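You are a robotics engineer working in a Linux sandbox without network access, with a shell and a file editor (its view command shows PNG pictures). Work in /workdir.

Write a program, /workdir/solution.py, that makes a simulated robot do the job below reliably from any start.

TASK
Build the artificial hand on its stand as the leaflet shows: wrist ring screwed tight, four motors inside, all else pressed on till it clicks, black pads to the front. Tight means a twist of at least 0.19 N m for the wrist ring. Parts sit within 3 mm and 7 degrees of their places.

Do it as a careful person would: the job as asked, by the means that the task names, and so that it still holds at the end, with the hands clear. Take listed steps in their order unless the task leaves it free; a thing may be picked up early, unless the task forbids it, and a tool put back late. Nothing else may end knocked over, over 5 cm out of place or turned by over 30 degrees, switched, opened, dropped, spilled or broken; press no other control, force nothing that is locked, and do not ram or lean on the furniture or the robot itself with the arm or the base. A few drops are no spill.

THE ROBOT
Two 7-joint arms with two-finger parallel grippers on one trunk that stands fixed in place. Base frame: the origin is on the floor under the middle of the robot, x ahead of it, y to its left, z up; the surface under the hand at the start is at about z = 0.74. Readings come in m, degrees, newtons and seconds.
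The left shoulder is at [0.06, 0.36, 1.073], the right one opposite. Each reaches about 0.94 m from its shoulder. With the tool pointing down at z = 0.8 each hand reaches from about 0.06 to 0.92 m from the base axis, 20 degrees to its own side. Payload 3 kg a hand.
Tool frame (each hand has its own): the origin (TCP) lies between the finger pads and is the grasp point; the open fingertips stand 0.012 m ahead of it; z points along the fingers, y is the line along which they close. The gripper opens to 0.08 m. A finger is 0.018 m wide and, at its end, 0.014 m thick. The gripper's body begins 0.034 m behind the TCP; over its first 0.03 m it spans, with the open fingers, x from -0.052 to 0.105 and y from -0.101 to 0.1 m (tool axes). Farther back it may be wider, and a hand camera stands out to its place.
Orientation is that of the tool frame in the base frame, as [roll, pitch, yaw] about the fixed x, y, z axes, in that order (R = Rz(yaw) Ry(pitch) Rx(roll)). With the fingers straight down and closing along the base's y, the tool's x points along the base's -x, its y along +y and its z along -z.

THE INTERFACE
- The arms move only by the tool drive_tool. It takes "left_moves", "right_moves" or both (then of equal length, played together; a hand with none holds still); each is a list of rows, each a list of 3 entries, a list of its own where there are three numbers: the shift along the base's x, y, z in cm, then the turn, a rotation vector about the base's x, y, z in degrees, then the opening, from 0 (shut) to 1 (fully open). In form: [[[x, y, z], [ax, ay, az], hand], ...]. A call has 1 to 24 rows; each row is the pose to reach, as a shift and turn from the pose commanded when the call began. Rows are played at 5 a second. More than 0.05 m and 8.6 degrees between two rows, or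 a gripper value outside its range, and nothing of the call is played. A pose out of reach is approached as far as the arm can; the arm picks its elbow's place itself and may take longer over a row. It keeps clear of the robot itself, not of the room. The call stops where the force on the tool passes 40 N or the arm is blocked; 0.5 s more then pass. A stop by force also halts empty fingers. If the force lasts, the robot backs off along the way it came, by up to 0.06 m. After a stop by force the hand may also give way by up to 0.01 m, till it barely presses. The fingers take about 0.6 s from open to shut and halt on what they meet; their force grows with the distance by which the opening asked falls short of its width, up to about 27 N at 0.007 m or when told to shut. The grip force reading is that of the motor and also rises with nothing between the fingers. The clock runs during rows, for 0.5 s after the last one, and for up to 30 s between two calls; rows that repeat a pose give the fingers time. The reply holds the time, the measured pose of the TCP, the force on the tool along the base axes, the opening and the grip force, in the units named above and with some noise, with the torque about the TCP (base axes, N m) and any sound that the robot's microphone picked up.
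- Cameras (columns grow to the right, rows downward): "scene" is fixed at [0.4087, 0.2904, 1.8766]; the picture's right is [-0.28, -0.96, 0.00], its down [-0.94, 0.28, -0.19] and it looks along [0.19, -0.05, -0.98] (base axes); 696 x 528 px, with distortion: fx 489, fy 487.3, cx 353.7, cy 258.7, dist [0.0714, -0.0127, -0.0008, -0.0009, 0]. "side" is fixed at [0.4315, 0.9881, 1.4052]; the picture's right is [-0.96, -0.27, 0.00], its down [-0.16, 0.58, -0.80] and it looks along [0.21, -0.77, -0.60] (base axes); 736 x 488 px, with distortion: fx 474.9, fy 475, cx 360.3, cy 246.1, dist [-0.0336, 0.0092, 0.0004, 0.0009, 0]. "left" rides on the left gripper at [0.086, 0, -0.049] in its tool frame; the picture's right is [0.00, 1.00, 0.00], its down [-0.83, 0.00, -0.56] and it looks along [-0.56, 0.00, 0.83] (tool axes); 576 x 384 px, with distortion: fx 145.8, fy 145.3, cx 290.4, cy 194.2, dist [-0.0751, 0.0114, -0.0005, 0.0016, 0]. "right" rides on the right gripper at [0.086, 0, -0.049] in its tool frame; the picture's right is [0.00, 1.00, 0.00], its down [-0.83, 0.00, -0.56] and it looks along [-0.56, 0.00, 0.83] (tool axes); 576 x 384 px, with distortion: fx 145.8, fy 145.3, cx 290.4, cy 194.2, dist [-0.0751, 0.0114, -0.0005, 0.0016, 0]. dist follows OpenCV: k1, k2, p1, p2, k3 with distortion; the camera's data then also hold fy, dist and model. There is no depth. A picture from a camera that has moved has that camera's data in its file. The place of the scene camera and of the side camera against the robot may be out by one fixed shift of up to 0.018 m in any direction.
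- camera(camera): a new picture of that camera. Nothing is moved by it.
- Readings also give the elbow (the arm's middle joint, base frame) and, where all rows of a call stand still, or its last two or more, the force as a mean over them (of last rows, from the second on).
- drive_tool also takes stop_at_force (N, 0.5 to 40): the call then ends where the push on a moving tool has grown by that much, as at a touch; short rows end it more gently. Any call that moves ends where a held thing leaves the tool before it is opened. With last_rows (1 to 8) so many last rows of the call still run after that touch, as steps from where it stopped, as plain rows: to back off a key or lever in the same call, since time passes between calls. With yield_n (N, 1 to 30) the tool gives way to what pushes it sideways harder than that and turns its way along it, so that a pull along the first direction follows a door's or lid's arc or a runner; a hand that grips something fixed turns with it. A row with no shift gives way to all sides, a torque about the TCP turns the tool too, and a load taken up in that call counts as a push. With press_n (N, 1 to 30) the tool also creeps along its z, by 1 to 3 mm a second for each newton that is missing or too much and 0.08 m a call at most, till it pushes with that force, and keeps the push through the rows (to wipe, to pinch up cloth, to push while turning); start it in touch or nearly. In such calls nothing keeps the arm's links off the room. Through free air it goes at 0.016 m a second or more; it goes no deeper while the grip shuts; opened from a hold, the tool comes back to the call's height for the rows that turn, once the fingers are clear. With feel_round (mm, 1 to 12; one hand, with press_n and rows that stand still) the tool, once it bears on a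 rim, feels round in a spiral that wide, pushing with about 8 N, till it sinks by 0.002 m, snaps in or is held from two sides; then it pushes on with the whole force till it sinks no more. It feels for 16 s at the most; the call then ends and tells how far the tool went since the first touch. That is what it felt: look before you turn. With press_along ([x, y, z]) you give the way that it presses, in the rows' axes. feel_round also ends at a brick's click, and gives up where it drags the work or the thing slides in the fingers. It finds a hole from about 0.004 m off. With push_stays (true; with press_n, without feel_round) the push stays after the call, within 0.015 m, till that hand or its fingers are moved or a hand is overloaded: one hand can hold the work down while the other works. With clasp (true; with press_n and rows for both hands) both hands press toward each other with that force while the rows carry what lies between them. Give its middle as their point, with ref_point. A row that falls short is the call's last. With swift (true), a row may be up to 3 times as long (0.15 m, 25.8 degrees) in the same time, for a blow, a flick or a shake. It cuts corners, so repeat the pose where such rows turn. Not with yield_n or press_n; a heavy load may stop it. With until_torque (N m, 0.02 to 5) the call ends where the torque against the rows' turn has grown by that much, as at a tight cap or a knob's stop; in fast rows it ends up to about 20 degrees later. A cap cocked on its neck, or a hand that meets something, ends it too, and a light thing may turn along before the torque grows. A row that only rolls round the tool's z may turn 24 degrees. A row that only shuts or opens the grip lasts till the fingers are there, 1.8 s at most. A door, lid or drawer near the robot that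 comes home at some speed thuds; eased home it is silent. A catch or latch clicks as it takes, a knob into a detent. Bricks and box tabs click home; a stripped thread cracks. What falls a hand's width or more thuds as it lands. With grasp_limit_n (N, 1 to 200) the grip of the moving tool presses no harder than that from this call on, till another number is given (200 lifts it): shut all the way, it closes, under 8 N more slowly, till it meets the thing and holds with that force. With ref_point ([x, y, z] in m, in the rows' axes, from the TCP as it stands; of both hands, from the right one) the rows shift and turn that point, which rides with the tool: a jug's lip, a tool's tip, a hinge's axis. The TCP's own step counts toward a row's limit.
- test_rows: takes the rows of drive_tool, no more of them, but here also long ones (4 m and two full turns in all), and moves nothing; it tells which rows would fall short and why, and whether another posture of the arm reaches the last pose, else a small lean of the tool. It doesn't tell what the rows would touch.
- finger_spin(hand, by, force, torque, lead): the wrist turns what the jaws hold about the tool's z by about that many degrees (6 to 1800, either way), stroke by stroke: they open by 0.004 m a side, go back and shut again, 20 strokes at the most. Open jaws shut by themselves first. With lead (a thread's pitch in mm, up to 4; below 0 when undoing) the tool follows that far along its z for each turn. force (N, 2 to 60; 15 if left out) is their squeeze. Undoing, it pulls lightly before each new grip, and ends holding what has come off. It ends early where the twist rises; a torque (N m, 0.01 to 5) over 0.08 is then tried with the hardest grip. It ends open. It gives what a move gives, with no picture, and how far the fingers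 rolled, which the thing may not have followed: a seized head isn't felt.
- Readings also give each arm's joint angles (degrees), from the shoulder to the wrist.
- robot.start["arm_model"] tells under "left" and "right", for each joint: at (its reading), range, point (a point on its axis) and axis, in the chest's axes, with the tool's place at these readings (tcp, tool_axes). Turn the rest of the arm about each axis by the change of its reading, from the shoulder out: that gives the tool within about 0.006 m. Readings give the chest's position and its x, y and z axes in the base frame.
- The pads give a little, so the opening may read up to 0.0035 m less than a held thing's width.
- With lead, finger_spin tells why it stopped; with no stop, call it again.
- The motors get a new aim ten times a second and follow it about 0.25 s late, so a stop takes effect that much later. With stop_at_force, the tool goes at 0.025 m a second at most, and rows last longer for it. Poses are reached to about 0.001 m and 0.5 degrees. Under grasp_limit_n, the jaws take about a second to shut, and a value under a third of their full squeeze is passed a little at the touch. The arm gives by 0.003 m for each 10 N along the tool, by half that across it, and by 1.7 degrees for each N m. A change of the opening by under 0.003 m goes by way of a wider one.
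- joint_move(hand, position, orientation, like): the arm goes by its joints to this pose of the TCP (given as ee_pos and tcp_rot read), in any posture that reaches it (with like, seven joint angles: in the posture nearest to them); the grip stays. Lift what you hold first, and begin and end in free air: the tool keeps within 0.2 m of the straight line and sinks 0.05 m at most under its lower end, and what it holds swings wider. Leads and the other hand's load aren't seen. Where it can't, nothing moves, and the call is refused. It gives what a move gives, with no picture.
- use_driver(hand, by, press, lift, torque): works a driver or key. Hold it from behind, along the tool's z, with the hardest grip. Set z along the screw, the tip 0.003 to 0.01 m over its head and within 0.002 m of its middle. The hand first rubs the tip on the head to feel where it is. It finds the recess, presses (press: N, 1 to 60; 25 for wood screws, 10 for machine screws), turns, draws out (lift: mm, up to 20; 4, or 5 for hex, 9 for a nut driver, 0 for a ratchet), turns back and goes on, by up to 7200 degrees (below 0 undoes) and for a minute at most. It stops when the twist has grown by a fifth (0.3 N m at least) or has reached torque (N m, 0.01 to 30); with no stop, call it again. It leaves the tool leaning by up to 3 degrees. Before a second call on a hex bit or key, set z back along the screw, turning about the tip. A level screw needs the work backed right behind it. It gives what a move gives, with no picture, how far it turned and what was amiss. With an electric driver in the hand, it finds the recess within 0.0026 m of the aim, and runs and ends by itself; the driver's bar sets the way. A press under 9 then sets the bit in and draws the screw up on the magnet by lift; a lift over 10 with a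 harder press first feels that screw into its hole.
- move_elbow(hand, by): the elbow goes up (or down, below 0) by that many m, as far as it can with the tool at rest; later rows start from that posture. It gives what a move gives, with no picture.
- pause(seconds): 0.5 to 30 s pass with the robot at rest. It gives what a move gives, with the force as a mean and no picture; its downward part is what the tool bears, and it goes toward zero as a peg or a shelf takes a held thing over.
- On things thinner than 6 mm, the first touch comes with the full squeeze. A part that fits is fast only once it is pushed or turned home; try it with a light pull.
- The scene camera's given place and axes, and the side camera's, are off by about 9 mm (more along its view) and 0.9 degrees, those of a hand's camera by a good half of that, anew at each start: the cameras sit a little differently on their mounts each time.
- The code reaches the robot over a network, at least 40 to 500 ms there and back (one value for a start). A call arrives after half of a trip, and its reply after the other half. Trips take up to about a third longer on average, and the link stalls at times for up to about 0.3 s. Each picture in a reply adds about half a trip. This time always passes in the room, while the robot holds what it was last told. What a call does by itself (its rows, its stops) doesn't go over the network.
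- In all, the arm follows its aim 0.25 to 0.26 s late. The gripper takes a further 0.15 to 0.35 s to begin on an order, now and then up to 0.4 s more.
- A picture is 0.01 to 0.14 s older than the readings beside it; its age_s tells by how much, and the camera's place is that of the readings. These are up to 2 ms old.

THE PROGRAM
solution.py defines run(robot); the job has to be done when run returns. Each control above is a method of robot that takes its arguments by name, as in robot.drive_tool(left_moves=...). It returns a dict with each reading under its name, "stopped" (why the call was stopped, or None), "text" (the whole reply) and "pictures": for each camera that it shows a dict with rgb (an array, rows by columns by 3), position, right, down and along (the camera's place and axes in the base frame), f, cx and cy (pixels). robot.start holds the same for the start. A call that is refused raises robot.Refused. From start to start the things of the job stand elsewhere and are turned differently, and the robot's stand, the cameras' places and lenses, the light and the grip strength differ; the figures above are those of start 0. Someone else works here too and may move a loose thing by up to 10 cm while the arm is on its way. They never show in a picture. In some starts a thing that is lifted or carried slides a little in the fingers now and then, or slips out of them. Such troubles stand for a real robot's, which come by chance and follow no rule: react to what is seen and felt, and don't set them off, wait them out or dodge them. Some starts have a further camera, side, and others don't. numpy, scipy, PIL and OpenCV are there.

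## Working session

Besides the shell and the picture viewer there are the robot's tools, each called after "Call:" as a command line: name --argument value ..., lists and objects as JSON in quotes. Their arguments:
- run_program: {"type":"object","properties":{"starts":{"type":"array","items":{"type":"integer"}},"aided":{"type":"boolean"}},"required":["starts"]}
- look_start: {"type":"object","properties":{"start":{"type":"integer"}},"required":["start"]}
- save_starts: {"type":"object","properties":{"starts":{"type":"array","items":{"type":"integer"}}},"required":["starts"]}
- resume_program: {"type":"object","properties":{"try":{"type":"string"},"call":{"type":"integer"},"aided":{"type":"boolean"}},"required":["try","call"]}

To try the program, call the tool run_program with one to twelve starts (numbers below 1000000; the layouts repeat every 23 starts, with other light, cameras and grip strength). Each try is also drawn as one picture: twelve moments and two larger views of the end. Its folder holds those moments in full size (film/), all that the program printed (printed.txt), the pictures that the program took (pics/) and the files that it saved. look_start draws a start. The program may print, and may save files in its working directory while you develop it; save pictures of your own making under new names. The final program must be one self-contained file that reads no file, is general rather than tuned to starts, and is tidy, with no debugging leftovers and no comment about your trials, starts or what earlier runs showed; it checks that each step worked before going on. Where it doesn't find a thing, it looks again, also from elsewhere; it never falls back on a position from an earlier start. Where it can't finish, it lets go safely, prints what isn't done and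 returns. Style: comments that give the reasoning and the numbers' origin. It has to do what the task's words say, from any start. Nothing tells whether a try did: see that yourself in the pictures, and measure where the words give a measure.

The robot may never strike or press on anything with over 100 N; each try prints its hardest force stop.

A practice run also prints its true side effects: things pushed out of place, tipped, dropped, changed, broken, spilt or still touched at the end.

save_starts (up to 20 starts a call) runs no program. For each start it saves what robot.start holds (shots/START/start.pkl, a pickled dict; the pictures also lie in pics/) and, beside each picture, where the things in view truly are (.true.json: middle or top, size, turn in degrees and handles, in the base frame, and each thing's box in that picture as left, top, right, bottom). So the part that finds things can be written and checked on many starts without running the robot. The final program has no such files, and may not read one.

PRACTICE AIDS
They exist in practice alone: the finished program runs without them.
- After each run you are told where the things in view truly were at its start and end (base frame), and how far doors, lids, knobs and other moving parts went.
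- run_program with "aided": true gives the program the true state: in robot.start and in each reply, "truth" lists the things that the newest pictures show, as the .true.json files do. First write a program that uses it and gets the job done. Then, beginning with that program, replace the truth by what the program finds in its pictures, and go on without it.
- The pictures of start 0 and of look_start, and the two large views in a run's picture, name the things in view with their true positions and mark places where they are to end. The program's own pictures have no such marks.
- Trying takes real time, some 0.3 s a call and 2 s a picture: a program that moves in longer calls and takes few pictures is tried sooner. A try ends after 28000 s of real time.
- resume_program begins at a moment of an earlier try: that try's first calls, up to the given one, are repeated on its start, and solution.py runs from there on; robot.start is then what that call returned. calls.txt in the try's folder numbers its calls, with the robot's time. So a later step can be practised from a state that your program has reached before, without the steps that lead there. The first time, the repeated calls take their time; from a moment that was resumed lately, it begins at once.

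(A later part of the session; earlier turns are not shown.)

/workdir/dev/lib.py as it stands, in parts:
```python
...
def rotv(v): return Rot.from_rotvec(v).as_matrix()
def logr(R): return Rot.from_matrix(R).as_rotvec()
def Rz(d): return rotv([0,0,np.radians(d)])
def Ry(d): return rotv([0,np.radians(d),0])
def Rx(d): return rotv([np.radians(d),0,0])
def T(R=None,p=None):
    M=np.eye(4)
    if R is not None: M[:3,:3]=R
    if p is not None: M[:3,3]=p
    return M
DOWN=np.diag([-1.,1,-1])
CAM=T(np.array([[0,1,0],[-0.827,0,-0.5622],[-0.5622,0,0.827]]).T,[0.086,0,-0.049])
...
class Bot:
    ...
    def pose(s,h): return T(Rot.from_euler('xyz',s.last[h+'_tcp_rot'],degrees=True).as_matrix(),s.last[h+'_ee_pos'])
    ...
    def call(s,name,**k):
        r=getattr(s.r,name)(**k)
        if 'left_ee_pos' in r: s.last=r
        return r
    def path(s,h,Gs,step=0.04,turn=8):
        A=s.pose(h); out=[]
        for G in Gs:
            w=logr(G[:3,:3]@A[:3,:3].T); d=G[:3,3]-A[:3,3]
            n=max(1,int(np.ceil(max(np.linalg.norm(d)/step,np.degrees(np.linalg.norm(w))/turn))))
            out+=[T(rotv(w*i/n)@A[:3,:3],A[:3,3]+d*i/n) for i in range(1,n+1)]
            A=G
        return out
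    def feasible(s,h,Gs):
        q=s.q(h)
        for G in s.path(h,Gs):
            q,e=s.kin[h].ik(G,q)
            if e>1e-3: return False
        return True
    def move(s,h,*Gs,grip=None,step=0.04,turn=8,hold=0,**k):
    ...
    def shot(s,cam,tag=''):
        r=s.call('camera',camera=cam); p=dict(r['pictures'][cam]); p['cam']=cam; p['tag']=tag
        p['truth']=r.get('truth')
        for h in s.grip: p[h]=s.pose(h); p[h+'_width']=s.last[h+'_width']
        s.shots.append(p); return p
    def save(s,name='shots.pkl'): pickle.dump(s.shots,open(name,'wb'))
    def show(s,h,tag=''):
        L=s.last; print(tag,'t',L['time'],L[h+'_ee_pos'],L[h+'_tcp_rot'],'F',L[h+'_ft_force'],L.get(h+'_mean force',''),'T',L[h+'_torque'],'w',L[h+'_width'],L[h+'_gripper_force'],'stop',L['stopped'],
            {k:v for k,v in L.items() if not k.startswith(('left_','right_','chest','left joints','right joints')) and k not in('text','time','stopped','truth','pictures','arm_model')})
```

Call:
run_program --starts '[0]' --aided true

```text
start 0: the program ran to its end; ended at 90 s after 65 calls; force stops 0; side effects: none; picture: runs/004_start0/film.png
truly, at the start (base frame, m): finger motor middle [0.666, 0.646, 0.757], turned 47.0 degrees; finger motor middle [0.748, 0.421, 0.759], turned -95.0 degrees; finger motor middle [0.743, 0.375, 0.759], turned -95.0 degrees; finger motor middle [0.739, 0.33, 0.759], turned -95.0 degrees; wrist ring middle [0.591, 0.129, 0.75], turned 103.0 degrees; hand palm middle [0.725, 0.206, 0.777], turned -7.0 degrees; knuckle bar middle [0.875, 0.088, 0.758], turned 126.0 degrees; finger link middle [0.68, 0.325, 0.765], turned 144.0 degrees; fingertip middle [0.79, 0.016, 0.762], turned 99.0 degrees; finger link middle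 [0.554, 0.416, 0.765], turned 73.0 degrees; fingertip middle [0.821, -0.131, 0.762], turned 142.0 degrees; finger link middle [0.599, 0.53, 0.775], turned 177.0 degrees; fingertip middle [0.695, -0.333, 0.762], turned 138.0 degrees; finger link middle [0.559, 0.586, 0.765], turned -44.0 degrees; fingertip middle [0.923, -0.207, 0.762], turned -72.0 degrees; thumb link middle [0.842, 0.352, 0.762], turned -148.0 degrees
truly, at the end (base frame, m): finger motor middle [0.666, 0.646, 0.757], turned 47.0 degrees; finger motor middle [0.748, 0.421, 0.759], turned -95.0 degrees; finger motor middle [0.743, 0.375, 0.759], turned -95.0 degrees; finger motor middle [0.739, 0.33, 0.759], turned -95.0 degrees; wrist ring middle [0.591, 0.129, 0.75], turned 103.0 degrees; hand palm middle [0.725, 0.206, 0.777], turned -7.0 degrees; knuckle bar middle [0.875, 0.088, 0.758], turned 126.0 degrees; finger link middle [0.68, 0.325, 0.765], turned 144.0 degrees; fingertip middle [0.79, 0.016, 0.762], turned 99.0 degrees; finger link middle [0.554, 0.416, 0.765], turned 73.0 degrees; fingertip middle [0.821, -0.131, 0.762], turned 142.0 degrees; finger link middle [0.599, 0.53, 0.775], turned 177.0 degrees; fingertip middle [0.695, -0.333, 0.762], turned 138.0 degrees; finger link middle [0.559, 0.586, 0.765], turned -44.0 degrees; fingertip middle [0.923, -0.207, 0.762], turned -72.0 degrees; thumb link middle [0.842, 0.352, 0.762], turned -148.0 degrees
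```

```bash
cd /workdir; cat runs/004_start0/printed.txt; cat > dev/sheet.py <<'E'
import sys,pickle,cv2,numpy as np
def sheet(ims,cols,name):
    h=max(i.shape[0] for i in ims); w=max(i.shape[1] for i in ims)
    ims=[np.pad(i,((0,h-i.shape[0]),(0,w-i.shape[1]),(0,0))) for i in ims]
    while len(ims)%cols: ims.append(np.zeros_like(ims[0]))
    cv2.imwrite('/workdir/v/'+name,np.vstack([np.hstack(ims[i:i+cols]) for i in range(0,len(ims),cols)])[:,:,::-1])
def crop(p,box,k,tag=None):
    x0,y0,x1,y1=box
    im=cv2.resize(np.ascontiguousarray(p['rgb'][y0:y1,x0:x1]),None,fx=k,fy=k,interpolation=cv2.INTER_CUBIC)
    cv2.putText(im,tag if tag is not None else p.get('tag',''),(5,18),0,0.6,(255,255,0),1); return im
E
python3 - <<'E'
import sys; sys.path.insert(0,'dev')
from sheet import *
S=pickle.load(open('runs/004_start0/shots.pkl','rb'))
print([(i,p['tag']) for i,p in enumerate(S)])
sheet([crop(p,(190,50,390,250),2.5) for p in S if p['tag'].startswith('stand')],3,'a.png')
sheet([crop(p,(0,0,576,384),1.5) for p in S if p['tag'].startswith('leaf')][:4],2,'b.png')
E
```

```text
[(0, 'over'), (1, 'stand -120'), (2, 'stand -80'), (3, 'stand -40'), (4, 'stand 0'), (5, 'stand 40'), (6, 'stand 80'), (7, 'stand 40'), (8, 'stand 0'), (9, 'stand -40'), (10, 'palm -120'), (11, 'palm -80'), (12, 'palm -40'), (13, 'palm 0'), (14, 'palm 40'), (15, 'palm 80'), (16, 'leaflet'), (17, 'leaflet'), (18, 'leaflet'), (19, 'leaflet'), (20, 'leaflet'), (21, 'leaflet'), (22, 'leaflet'), (23, 'leaflet'), (24, 'link -120'), (25, 'link -80'), (26, 'link -40'), (27, 'link 0'), (28, 'link 40'), (29, 'link 80'), (30, ''), (31, '')]
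```

View /workdir/v/a.png

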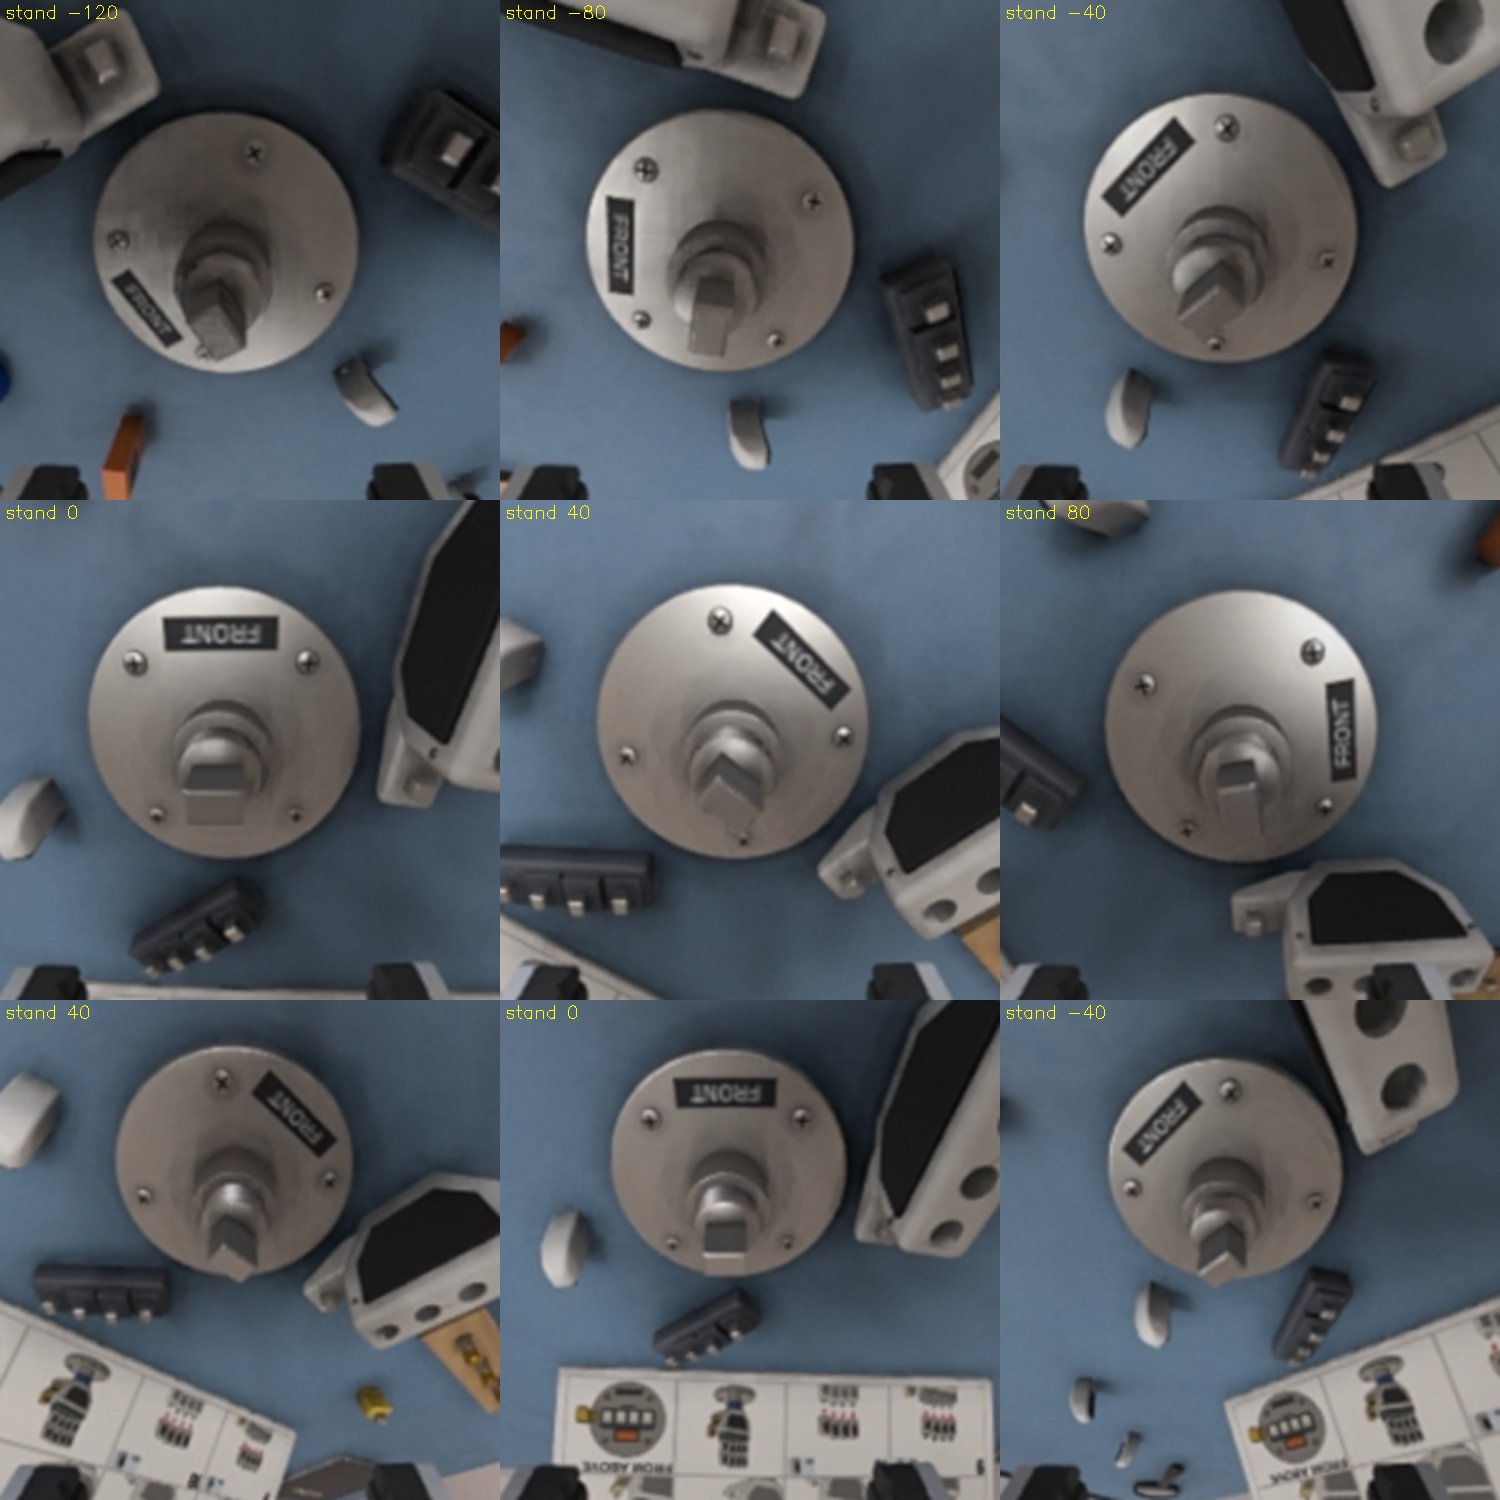

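View /workdir/v/b.png

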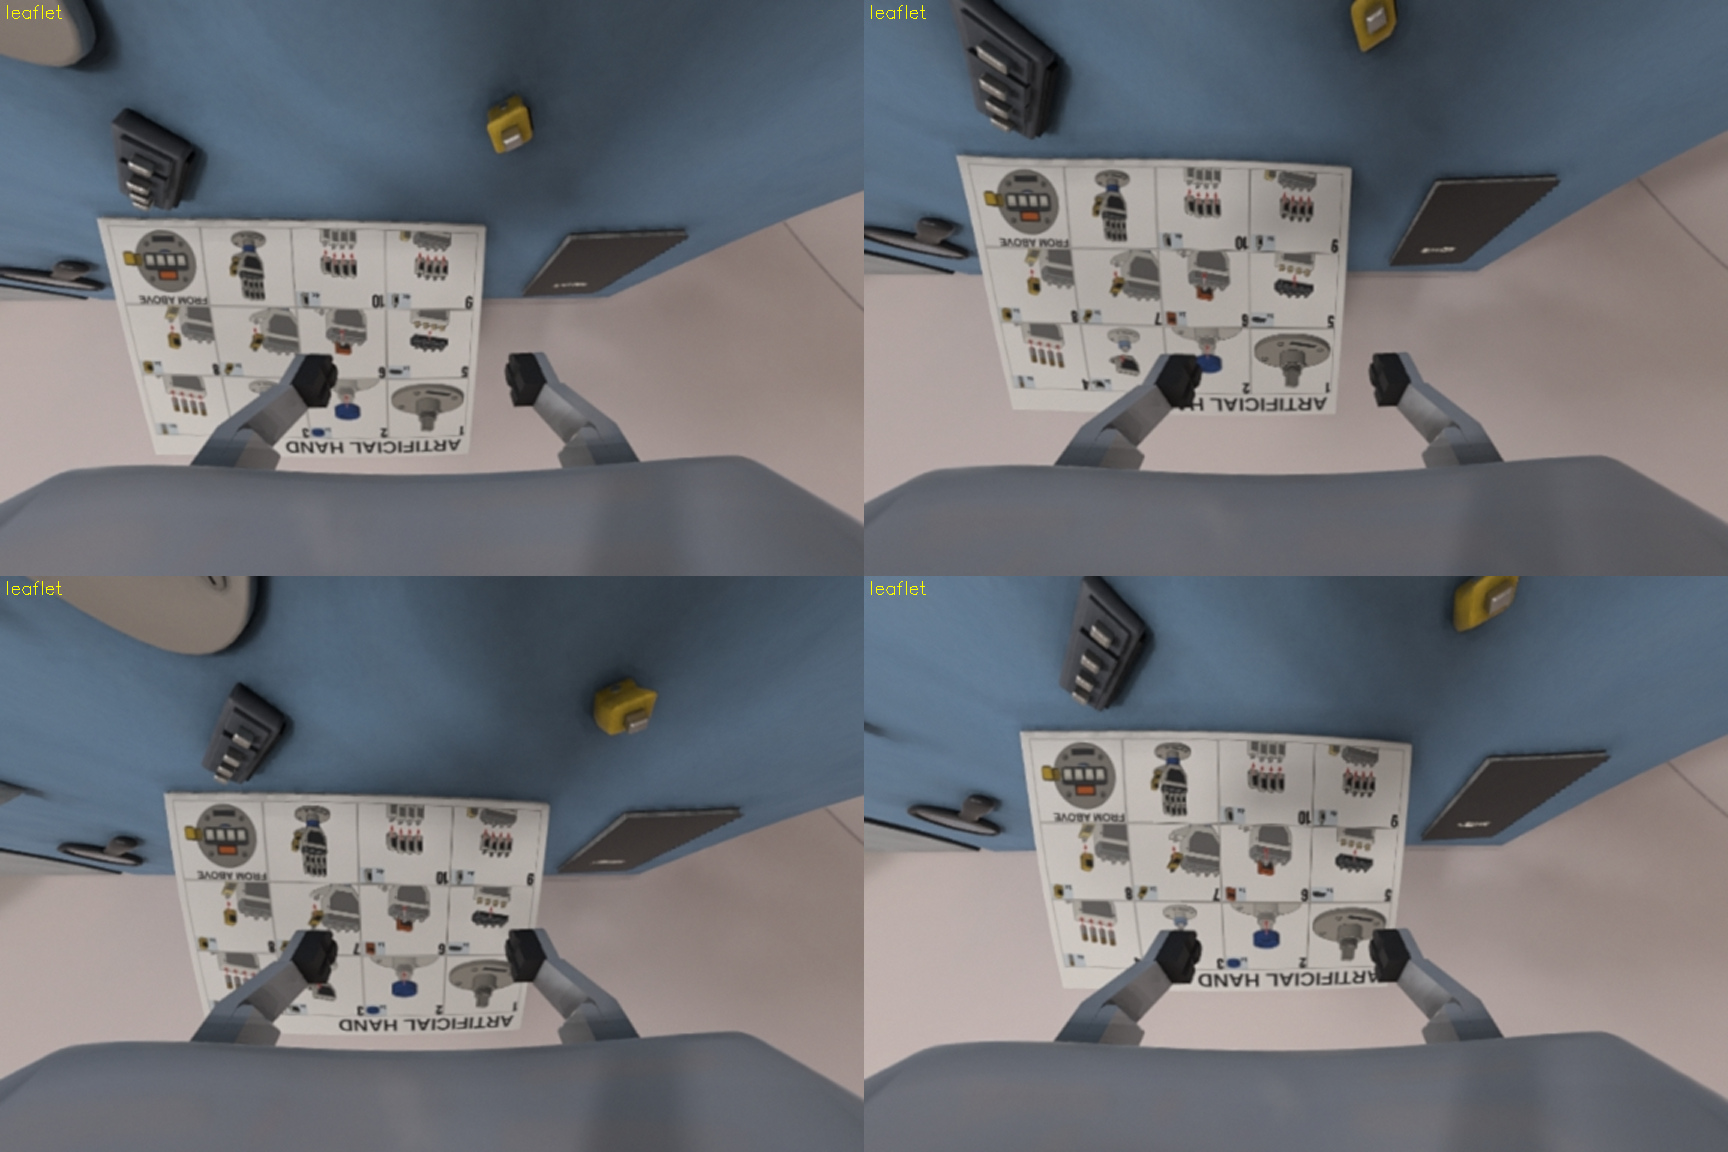

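```bash
cd /workdir; sed -i 's/im=cv2.resize(np.ascontiguousarray(p\[.rgb.\]\[y0:y1,x0:x1\])/im=cv2.resize(np.ascontiguousarray(p["rgb"][y0:y1,x0:x1][::-1,::-1])/' dev/sheet.py; python3 - <<'E'
import sys; sys.path.insert(0,'dev')
from sheet import *
S=pickle.load(open('runs/004_start0/shots.pkl','rb'))
sheet([crop(p,(200,90,380,240),3) for p in S if p['tag'].startswith('palm')],3,'a.png')
sheet([crop(p,(255,125,325,215),5) for p in S if p['tag'].startswith('link')],6,'b.png')
E
```

```text
(no output)
```

View /workdir/v/a.png

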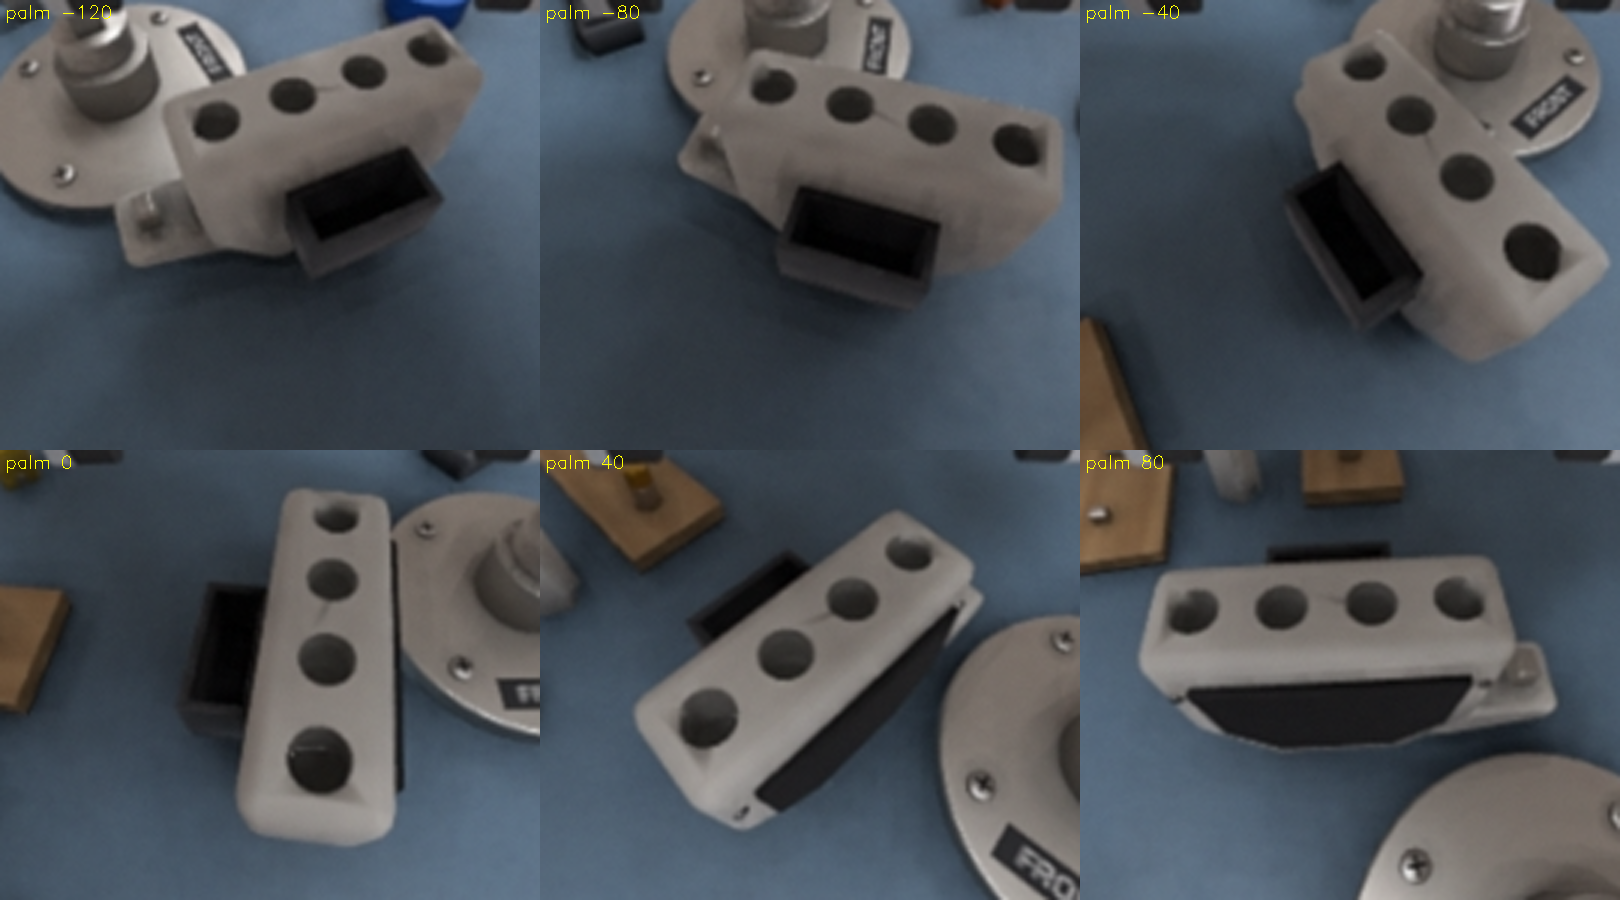

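View /workdir/v/b.png

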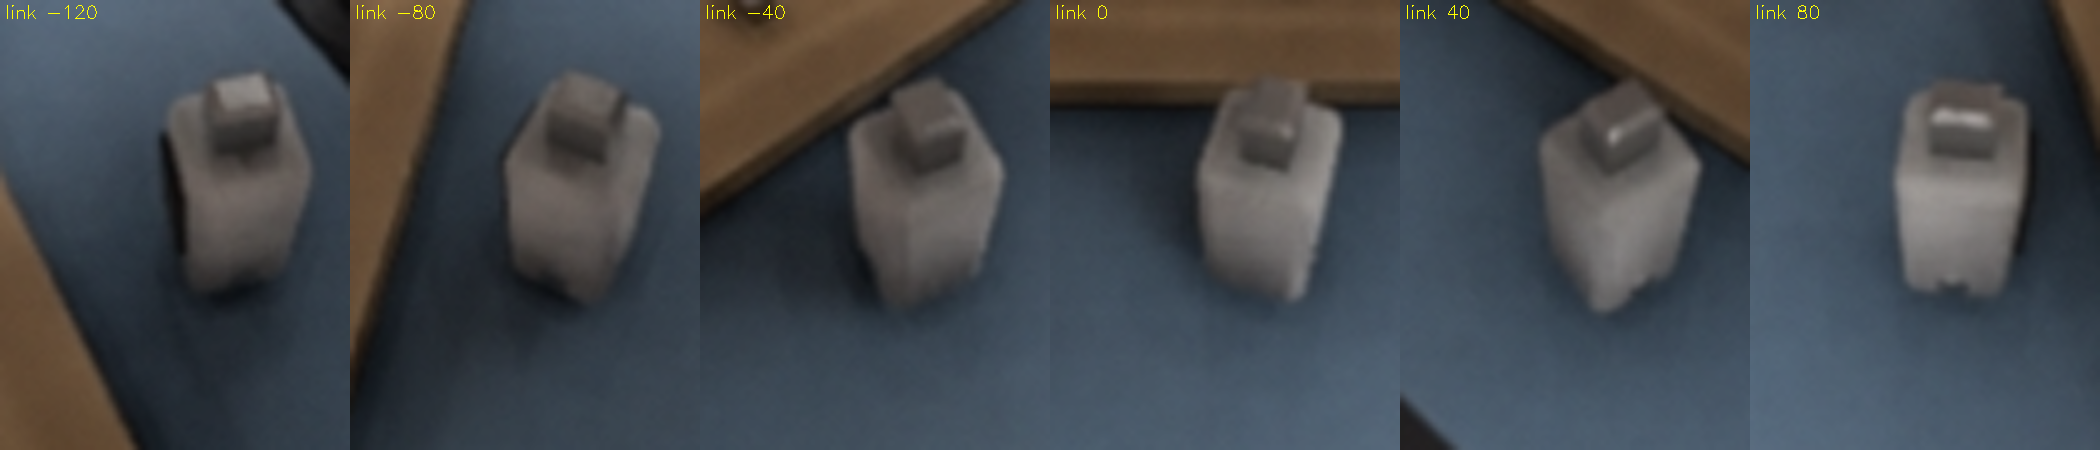

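```bash
cd /workdir; cat > dev/cal.py <<'E'
import sys; sys.path.insert(0,'/workdir/dev')
from lib import *
from scipy.optimize import least_squares
def nominal(p):
    R=np.array([p['right'],p['down'],p['along']]).T
    u,_,vt=np.linalg.svd(R); return T(u@vt,p['position'])
def Kmat(p): return np.array([[p['f'],0,p['cx']],[0,p['fy'],p['cy']],[0,0,1.]])
def pix(p,Xc):
    x=Xc[...,0]/Xc[...,2]; y=Xc[...,1]/Xc[...,2]; r2=x*x+y*y
    k1,k2,p1,p2,k3=p['dist']; s=1+r2*(k1+r2*(k2+r2*k3))
    return np.stack([p['f']*(x*s+2*p1*x*y+p2*(r2+2*x*x))+p['cx'],p['fy']*(y*s+p1*(r2+2*y*y)+2*p2*x*y)+p['cy']],-1)
def proj(p,C,X): return pix(p,(X-C[:3,3])@C[:3,:3])
def norm(p,uv):
    return cv2.undistortPointsIter(np.array(uv,float).reshape(-1,1,2),Kmat(p),np.array(p['dist']),None,None,(3,30,1e-6)).reshape(-1,2)
def rays(p,C,uv):
    n=norm(p,uv); d=np.c_[n,np.ones(len(n))]@C[:3,:3].T; return d/np.linalg.norm(d,axis=1)[:,None]
def D(x): return T(rotv(x[3:6]),x[:3])
def tri2(o1,d1,o2,d2):
    b=(d1*d2).sum(1); w=o1-o2; d=d1@w; e=d2@w; den=np.maximum(1-b*b,1e-9)
    s=(b*e-d)/den; t=(e-b*d)/den
    return s,t,o1+s[:,None]*d1,o2+t[:,None]*d2
def calibrate(S,verbose=True):
    sift=cv2.SIFT_create(contrastThreshold=0.02,enable_precise_upscale=True); F=[]
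    for p in S:
        g=cv2.cvtColor(p['rgb'],cv2.COLOR_RGB2GRAY); m=np.zeros_like(g); m[8:225,40:540]=255
        k,d=sift.detectAndCompute(g,m); F.append((np.array([a.pt for a in k]),d,np.array([a.size for a in k])))
    C=[nominal(p) for p in S]; M=[]
    for i in range(len(S)):
        for j in range(i):
            if np.linalg.norm(C[i][:3,3]-C[j][:3,3])<0.02: continue
            m=[a for a,b in cv2.BFMatcher().knnMatch(F[i][1],F[j][1],k=2) if a.distance<0.7*b.distance and F[i][2][a.queryIdx]<8]
            if len(m)<5: continue
            a=np.c_[norm(S[i],F[i][0][[x.queryIdx for x in m]]),np.ones(len(m))]; b=np.c_[norm(S[j],F[j][0][[x.trainIdx for x in m]]),np.ones(len(m))]
            M.append((i,j,a/np.linalg.norm(a,axis=1)[:,None],b/np.linalg.norm(b,axis=1)[:,None]))
    def res(x):
        Cs=[c@D(x) for c in C]; out=[]
        for i,j,a,b in M:
            d1=a@Cs[i][:3,:3].T; d2=b@Cs[j][:3,:3].T; t=Cs[i][:3,3]-Cs[j][:3,3]
            n1=np.cross(t,d1); n2=np.cross(t,d2)
            out.append(146*(n1*d2).sum(1)/np.sqrt((n1**2).sum(1)+(n2**2).sum(1)))
        return np.concatenate(out)
    x=np.zeros(6)
    for fs in (2,0.5,0.2):
        r=least_squares(res,x,loss='cauchy',f_scale=fs,x_scale=[1e-3]*3+[5e-3]*3); x=r.x
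    e=res(x)
    if verbose:
        cov=np.linalg.inv(r.jac.T@r.jac)*0.04
        print(len(e),'med',np.median(np.abs(e)),'t mm',np.round(x[:3]*1e3,2),'r deg',np.round(np.degrees(x[3:]),3),'sd',np.round(np.sqrt(np.diag(cov))*[1e3,1e3,1e3,57,57,57],3))
    return x
if __name__=='__main__':
    S=[p for p in pickle.load(open(sys.argv[1],'rb')) if p['cam']==sys.argv[2]]
    rel=np.array([np.r_[(np.linalg.inv(p[p['cam']])@nominal(p))[:3,3]*1e3,np.degrees(logr((np.linalg.inv(p[p['cam']]@CAM)@nominal(p))[:3,:3]))] for p in S])
    print(rel.mean(0),rel.std(0))
    calibrate(S); calibrate(S[::2]); calibrate(S[1::2]); calibrate(S[:10])
E
time python3 dev/cal.py runs/004_start0/shots.pkl left
```

```text
Traceback (most recent call last):
  File "/workdir/dev/cal.py", line 52, in <module>
    rel=np.array([np.r_[(np.linalg.inv(p[p['cam']])@nominal(p))[:3,3]*1e3,np.degrees(logr((np.linalg.inv(p[p['cam']]@CAM)@nominal(p))[:3,:3]))] for p in S])
                                                    ~~~~~~~^^^
  File "/workdir/dev/cal.py", line 5, in nominal
    R=np.array([p['right'],p['down'],p['along']]).T
      ~~~~~~~~^^^^^^^^^^^^^^^^^^^^^^^^^^^^^^^^^^^
ValueError: setting an array element with a sequence. The requested array has an inhomogeneous shape after 1 dimensions. The detected shape was (3,) + inhomogeneous part.

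real	0m0.415s
user	0m0.466s
sys	0m0.088s
```

```bash
cd /workdir; sed -i "s/p\[h\]=s.pose(h)/p['T'+h]=s.pose(h)/" dev/lib.py; sed -i "s/p\[p\['cam'\]\]/p['T'+p['cam']]/g" dev/cal.py; python3 - <<'E'
import pickle,numpy as np
S=pickle.load(open('runs/004_start0/shots.pkl','rb'))
for p in S:
    p['Tleft']=p.pop('left'); p['Tright']=p['right']; p['right']=np.cross(p['down'],p['along'])
pickle.dump(S,open('runs/004_start0/shots.pkl','wb'))
E
time python3 dev/cal.py runs/004_start0/shots.pkl left
```

```text
[ 8.60105500e+01 -4.41580327e-02 -4.80811329e+01 -2.57853930e-02
  3.13125453e-02 -4.83178366e-03] [0.28326513 0.26195165 0.28834998 0.04353178 0.04081916 0.04552802]
9527 med 0.19474621730164843 t mm [ 5.7   3.98 -0.84] r deg [-0.21   0.995  0.334] sd [0.054 0.08  0.067 0.013 0.011 0.005]
1972 med 0.23318714833481108 t mm [ 5.55  4.11 -1.12] r deg [-0.26   1.024  0.283] sd [0.113 0.25  0.132 0.028 0.027 0.012]
2455 med 0.1560961736340504 t mm [ 5.57  3.77 -0.64] r deg [-0.188  1.003  0.371] sd [0.098 0.205 0.141 0.038 0.019 0.01 ]
868 med 0.39143035080839905 t mm [ 5.5   3.67 -1.1 ] r deg [-0.303  0.989  0.47 ] sd [0.138 0.197 0.36  0.048 0.053 0.05 ]
real	0m6.267s
user	0m9.802s
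sys	0m0.534s
```

```bash
cd /workdir; cat >> dev/sheet.py <<'E'
def ortho(p,C,o,ex,ey,xr,yr,res,grid=10,tag=''):
    "plane o+a*ex+b*ey, a right, b up, ranges in mm"
    from cal import proj
    a=np.arange(xr[0],xr[1],res); b=np.arange(yr[1],yr[0],-res)
    X=np.array(o)+a[None,:,None]*1e-3*np.array(ex)+b[:,None,None]*1e-3*np.array(ey)
    Xc=(X-C[:3,3])@C[:3,:3]
    uv=proj(p,C,X).astype(np.float32); uv[(Xc[...,2]<0.3*np.linalg.norm(Xc,axis=-1))]=-9
    im=cv2.remap(p['rgb'],uv[...,0],uv[...,1],cv2.INTER_CUBIC)
    im=np.clip(255*(im/255.)**0.75,0,255).astype(np.uint8)
    if grid:
        for u in np.arange(np.ceil(xr[0]/grid)*grid,xr[1],grid):
            x=int(round((u-xr[0])/res)); cv2.putText(im,'%d'%u,(x-8,im.shape[0]-3),0,0.33,(255,255,0),1)
            for v in np.arange(np.ceil(yr[0]/grid)*grid,yr[1],grid):
                y=int(round((yr[1]-v)/res)); cv2.circle(im,(x,y),1,(255,0,0),-1)
                cv2.putText(im,'%d'%v,(0,y+3),0,0.33,(255,255,0),1)
    cv2.putText(im,tag,(25,14),0,0.5,(0,255,0),1)
    return im
E
python3 - <<'E'
import sys; sys.path.insert(0,'dev')
from sheet import *
from cal import *
S=pickle.load(open('runs/004_start0/shots.pkl','rb'))
print(set(t['name'] for p in S for t in p['truth']), [len(p['truth']) for p in S])
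x=calibrate([p for p in S if p['cam']=='left']); np.save('dev/x0left.npy',x)
p=S[0]
a=ortho(p,nominal(p)@D(x),[0,0,0.74],[0,-1,0],[1,0,0],(-450,300),(480,1020),0.75,50)
p=S[30]
b=ortho(p,nominal(p),[0,0,0.74],[0,-1,0],[1,0,0],(-450,300),(480,1020),0.75,50)
sheet([a,b],2,'a.png')
E
```

```text
{'hand palm', 'knuckle bar', 'finger link', 'wrist ring', 'thumb link', 'fingertip', 'finger motor'} [16, 16, 16, 16, 16, 16, 16, 16, 16, 16, 16, 16, 16, 16, 16, 16, 16, 16, 16, 16, 16, 16, 16, 16, 16, 16, 16, 16, 16, 16, 16, 16]
9527 med 0.19474621730164843 t mm [ 5.7   3.98 -0.84] r deg [-0.21   0.995  0.334] sd [0.054 0.08  0.067 0.013 0.011 0.005]
```

View /workdir/v/a.png

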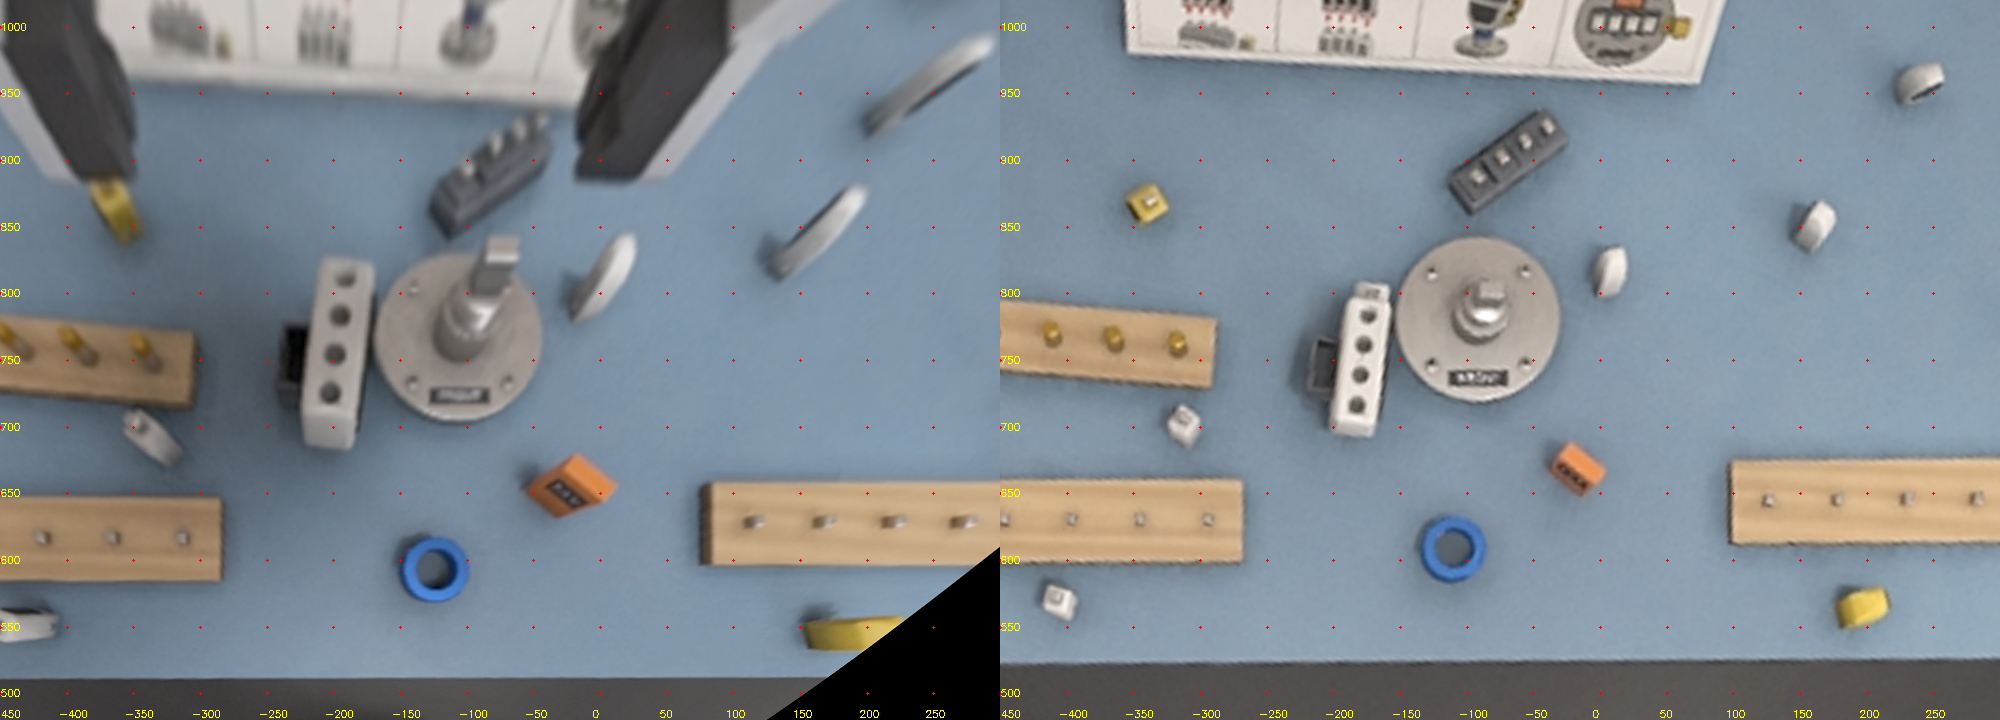

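```bash
cd /workdir; cat > solution.py <<'E'
import sys; sys.path.insert(0,'/workdir/dev')
from lib import *
def run(robot):
    b=Bot(robot)
    tr=robot.start['truth']
    def thing(name,near): 
        t=min((t for t in tr if t['name']==name),key=lambda t:np.hypot(t['centre'][0]-near[0],t['centre'][1]-near[1])); return np.array(t['centre'][:2]),t['yaw']
    park={'left':T(DOWN,[0.42,0.5,1.0]),'right':T(DOWN,[0.4,-0.45,1.0])}
    for h in park: b.move(h,park[h])
    def P(p,z,az): return T(Rz(az)@DOWN,[p[0],p[1],z])
    def up(h,z=0.92):
        G=b.pose(h); G[2,3]=z; b.move(h,G)
    def via(h,p,z,az):
        G=b.pose(h); a0=np.degrees(np.arctan2(-G[1,0],-G[0,0]))
        if h=='left' and a0>110: a0-=360
        if h=='right' and a0<-110: a0+=360
        b.move(h,P((G[:2,3]+p)/2,z,(a0+az)/2),P(p,z,az))
    def pick(h,p,z,az,tag):
        b.grip[h]=0.75; via(h,p,0.92,az); b.move(h,P(p,z+0.05,az),hold=2); b.move(h,P(p,z,az),step=0.02,hold=2); b.show(h,tag+' down')
        b.move(h,P(p,z,az),grip=0,hold=4); b.show(h,tag+' shut'); up(h); b.shot(h,tag+' held'); b.show(h,tag+' up')
    def put(h,p,z,az,tag):
        via(h,p,0.92,az); b.move(h,P(p,z+0.01,az),hold=1); b.move(h,P(p,z,az),step=0.004,hold=1); b.show(h,tag+' put')
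        b.move(h,P(p,z,az),grip=0.75,hold=3); up(h)
    def view(h,tag,p,az,d,z,tilt):
        R=Rz(az)@Ry(-tilt)@DOWN
        c=np.array([p[0],p[1],z])-Rz(az)@[d,0,0]
        G=T(R,c-R@CAM[:3,3])
        if not b.feasible(h,[G]): print('skip',tag,az); return
        b.move(h,G,hold=2,grip=1); b.shot(h,f'{tag} {az}')
    def studio(h,name,p,az0,z,d,top,off=0):
        S=np.array([0.555,0.225]) if h=='left' else np.array([0.555,-0.025])
        o='right' if h=='left' else 'left'
        pick(h,p,z,az0,name)
        # underside, seen by the other hand
        s=1 if h=='left' else -1
        via(h,np.array([0.45,0.08*s]),0.98,0)
        G=T(Rx(-90*s)@DOWN,[0.45,0.0,1.02]); b.move(h,G)
        R=Rx(90*s)@DOWN
        for dd,dx in ((0.10+z-0.74,0),):
            V=T(R,[0.45+0.07+dx,-s*(dd-0.049),1.02]); V0=V.copy(); V0[1,3]-=0.15*s
            if b.feasible(o,[V0,V]):
                b.move(o,V0,V,hold=2,grip=1); b.shot(o,name+' under'); b.move(o,V0,park[o])
            else: print('skip under')
        b.move(h,P([0.45,0.08*s],0.98,0))
        for k,a in enumerate((0,-180*s)):
            put(h,S,z,a,name)
            via(h,S,0.92,0)
            for az in (-45,0,45,80) if h=='left' else (45,0,-45,-80):
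                view(h,f'{name} {a}',S,az,d,max(0.78,top-0.01),55)
            up(h,0.92); view(h,f'{name} {a} top',S,0,0.01,top+0.075,0); up(h,0.92)
            if k==0: pick(h,S,z,0,name)
        pick(h,S,z,0,name); put(h,p,z,az0,name); via(h,np.array([0.45,0.4*s]),0.98,0)
    if abs(robot.start['left_ee_pos'][0]-0.4684)<1e-3:
        for i in range(6):
            r=b.call('pause',seconds=0.5); b.show('left'); print(b.shot('left','rest')['position'])
        p,y=thing('wrist ring',(0,0)); studio('left','ring',p,0,0.755,0.06,0.76)
        p,y=thing('finger link',(0.554,0.416)); studio('left','link',p,y,0.77,0.055,0.79)
        p,y=thing('finger motor',(0.666,0.646)); studio('left','motor',p,0,0.765,0.05,0.775)
        p,y=thing('hand palm',(0,0)); studio('left','palm',p+Rz(y)[:2,:2]@[-0.012,-0.008],y,0.80,0.09,0.815)
        p,y=thing('fingertip',(0.695,-0.333)); studio('right','tip',p,y-90,0.765,0.055,0.785)
        b.save()
    else:
        p,y=thing('knuckle bar',(0,0)); studio('left','bar',p,y,0.757,0.07,0.78)
        p,y=thing('thumb link',(0,0)); studio('left','tlink',p,y,0.765,0.055,0.785)
        b.save()
    for h in park:
        for az,t,x,y in ((0,0,0.65,0.1),(50,10,0.65,0.05),(-50,10,0.65,0.15),(0,25,0.7,0.0),(-80,0,0.62,0.05),(80,0,0.62,0.05)):
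            G=T(Rz(az)@Ry(-t)@DOWN,[x,y,0.92])
            if b.feasible(h,[G]): b.move(h,G,hold=2,grip=1); b.shot(h,'cal')
        b.move(h,park[h])
    b.save()
E
```

```text
(no output)
```

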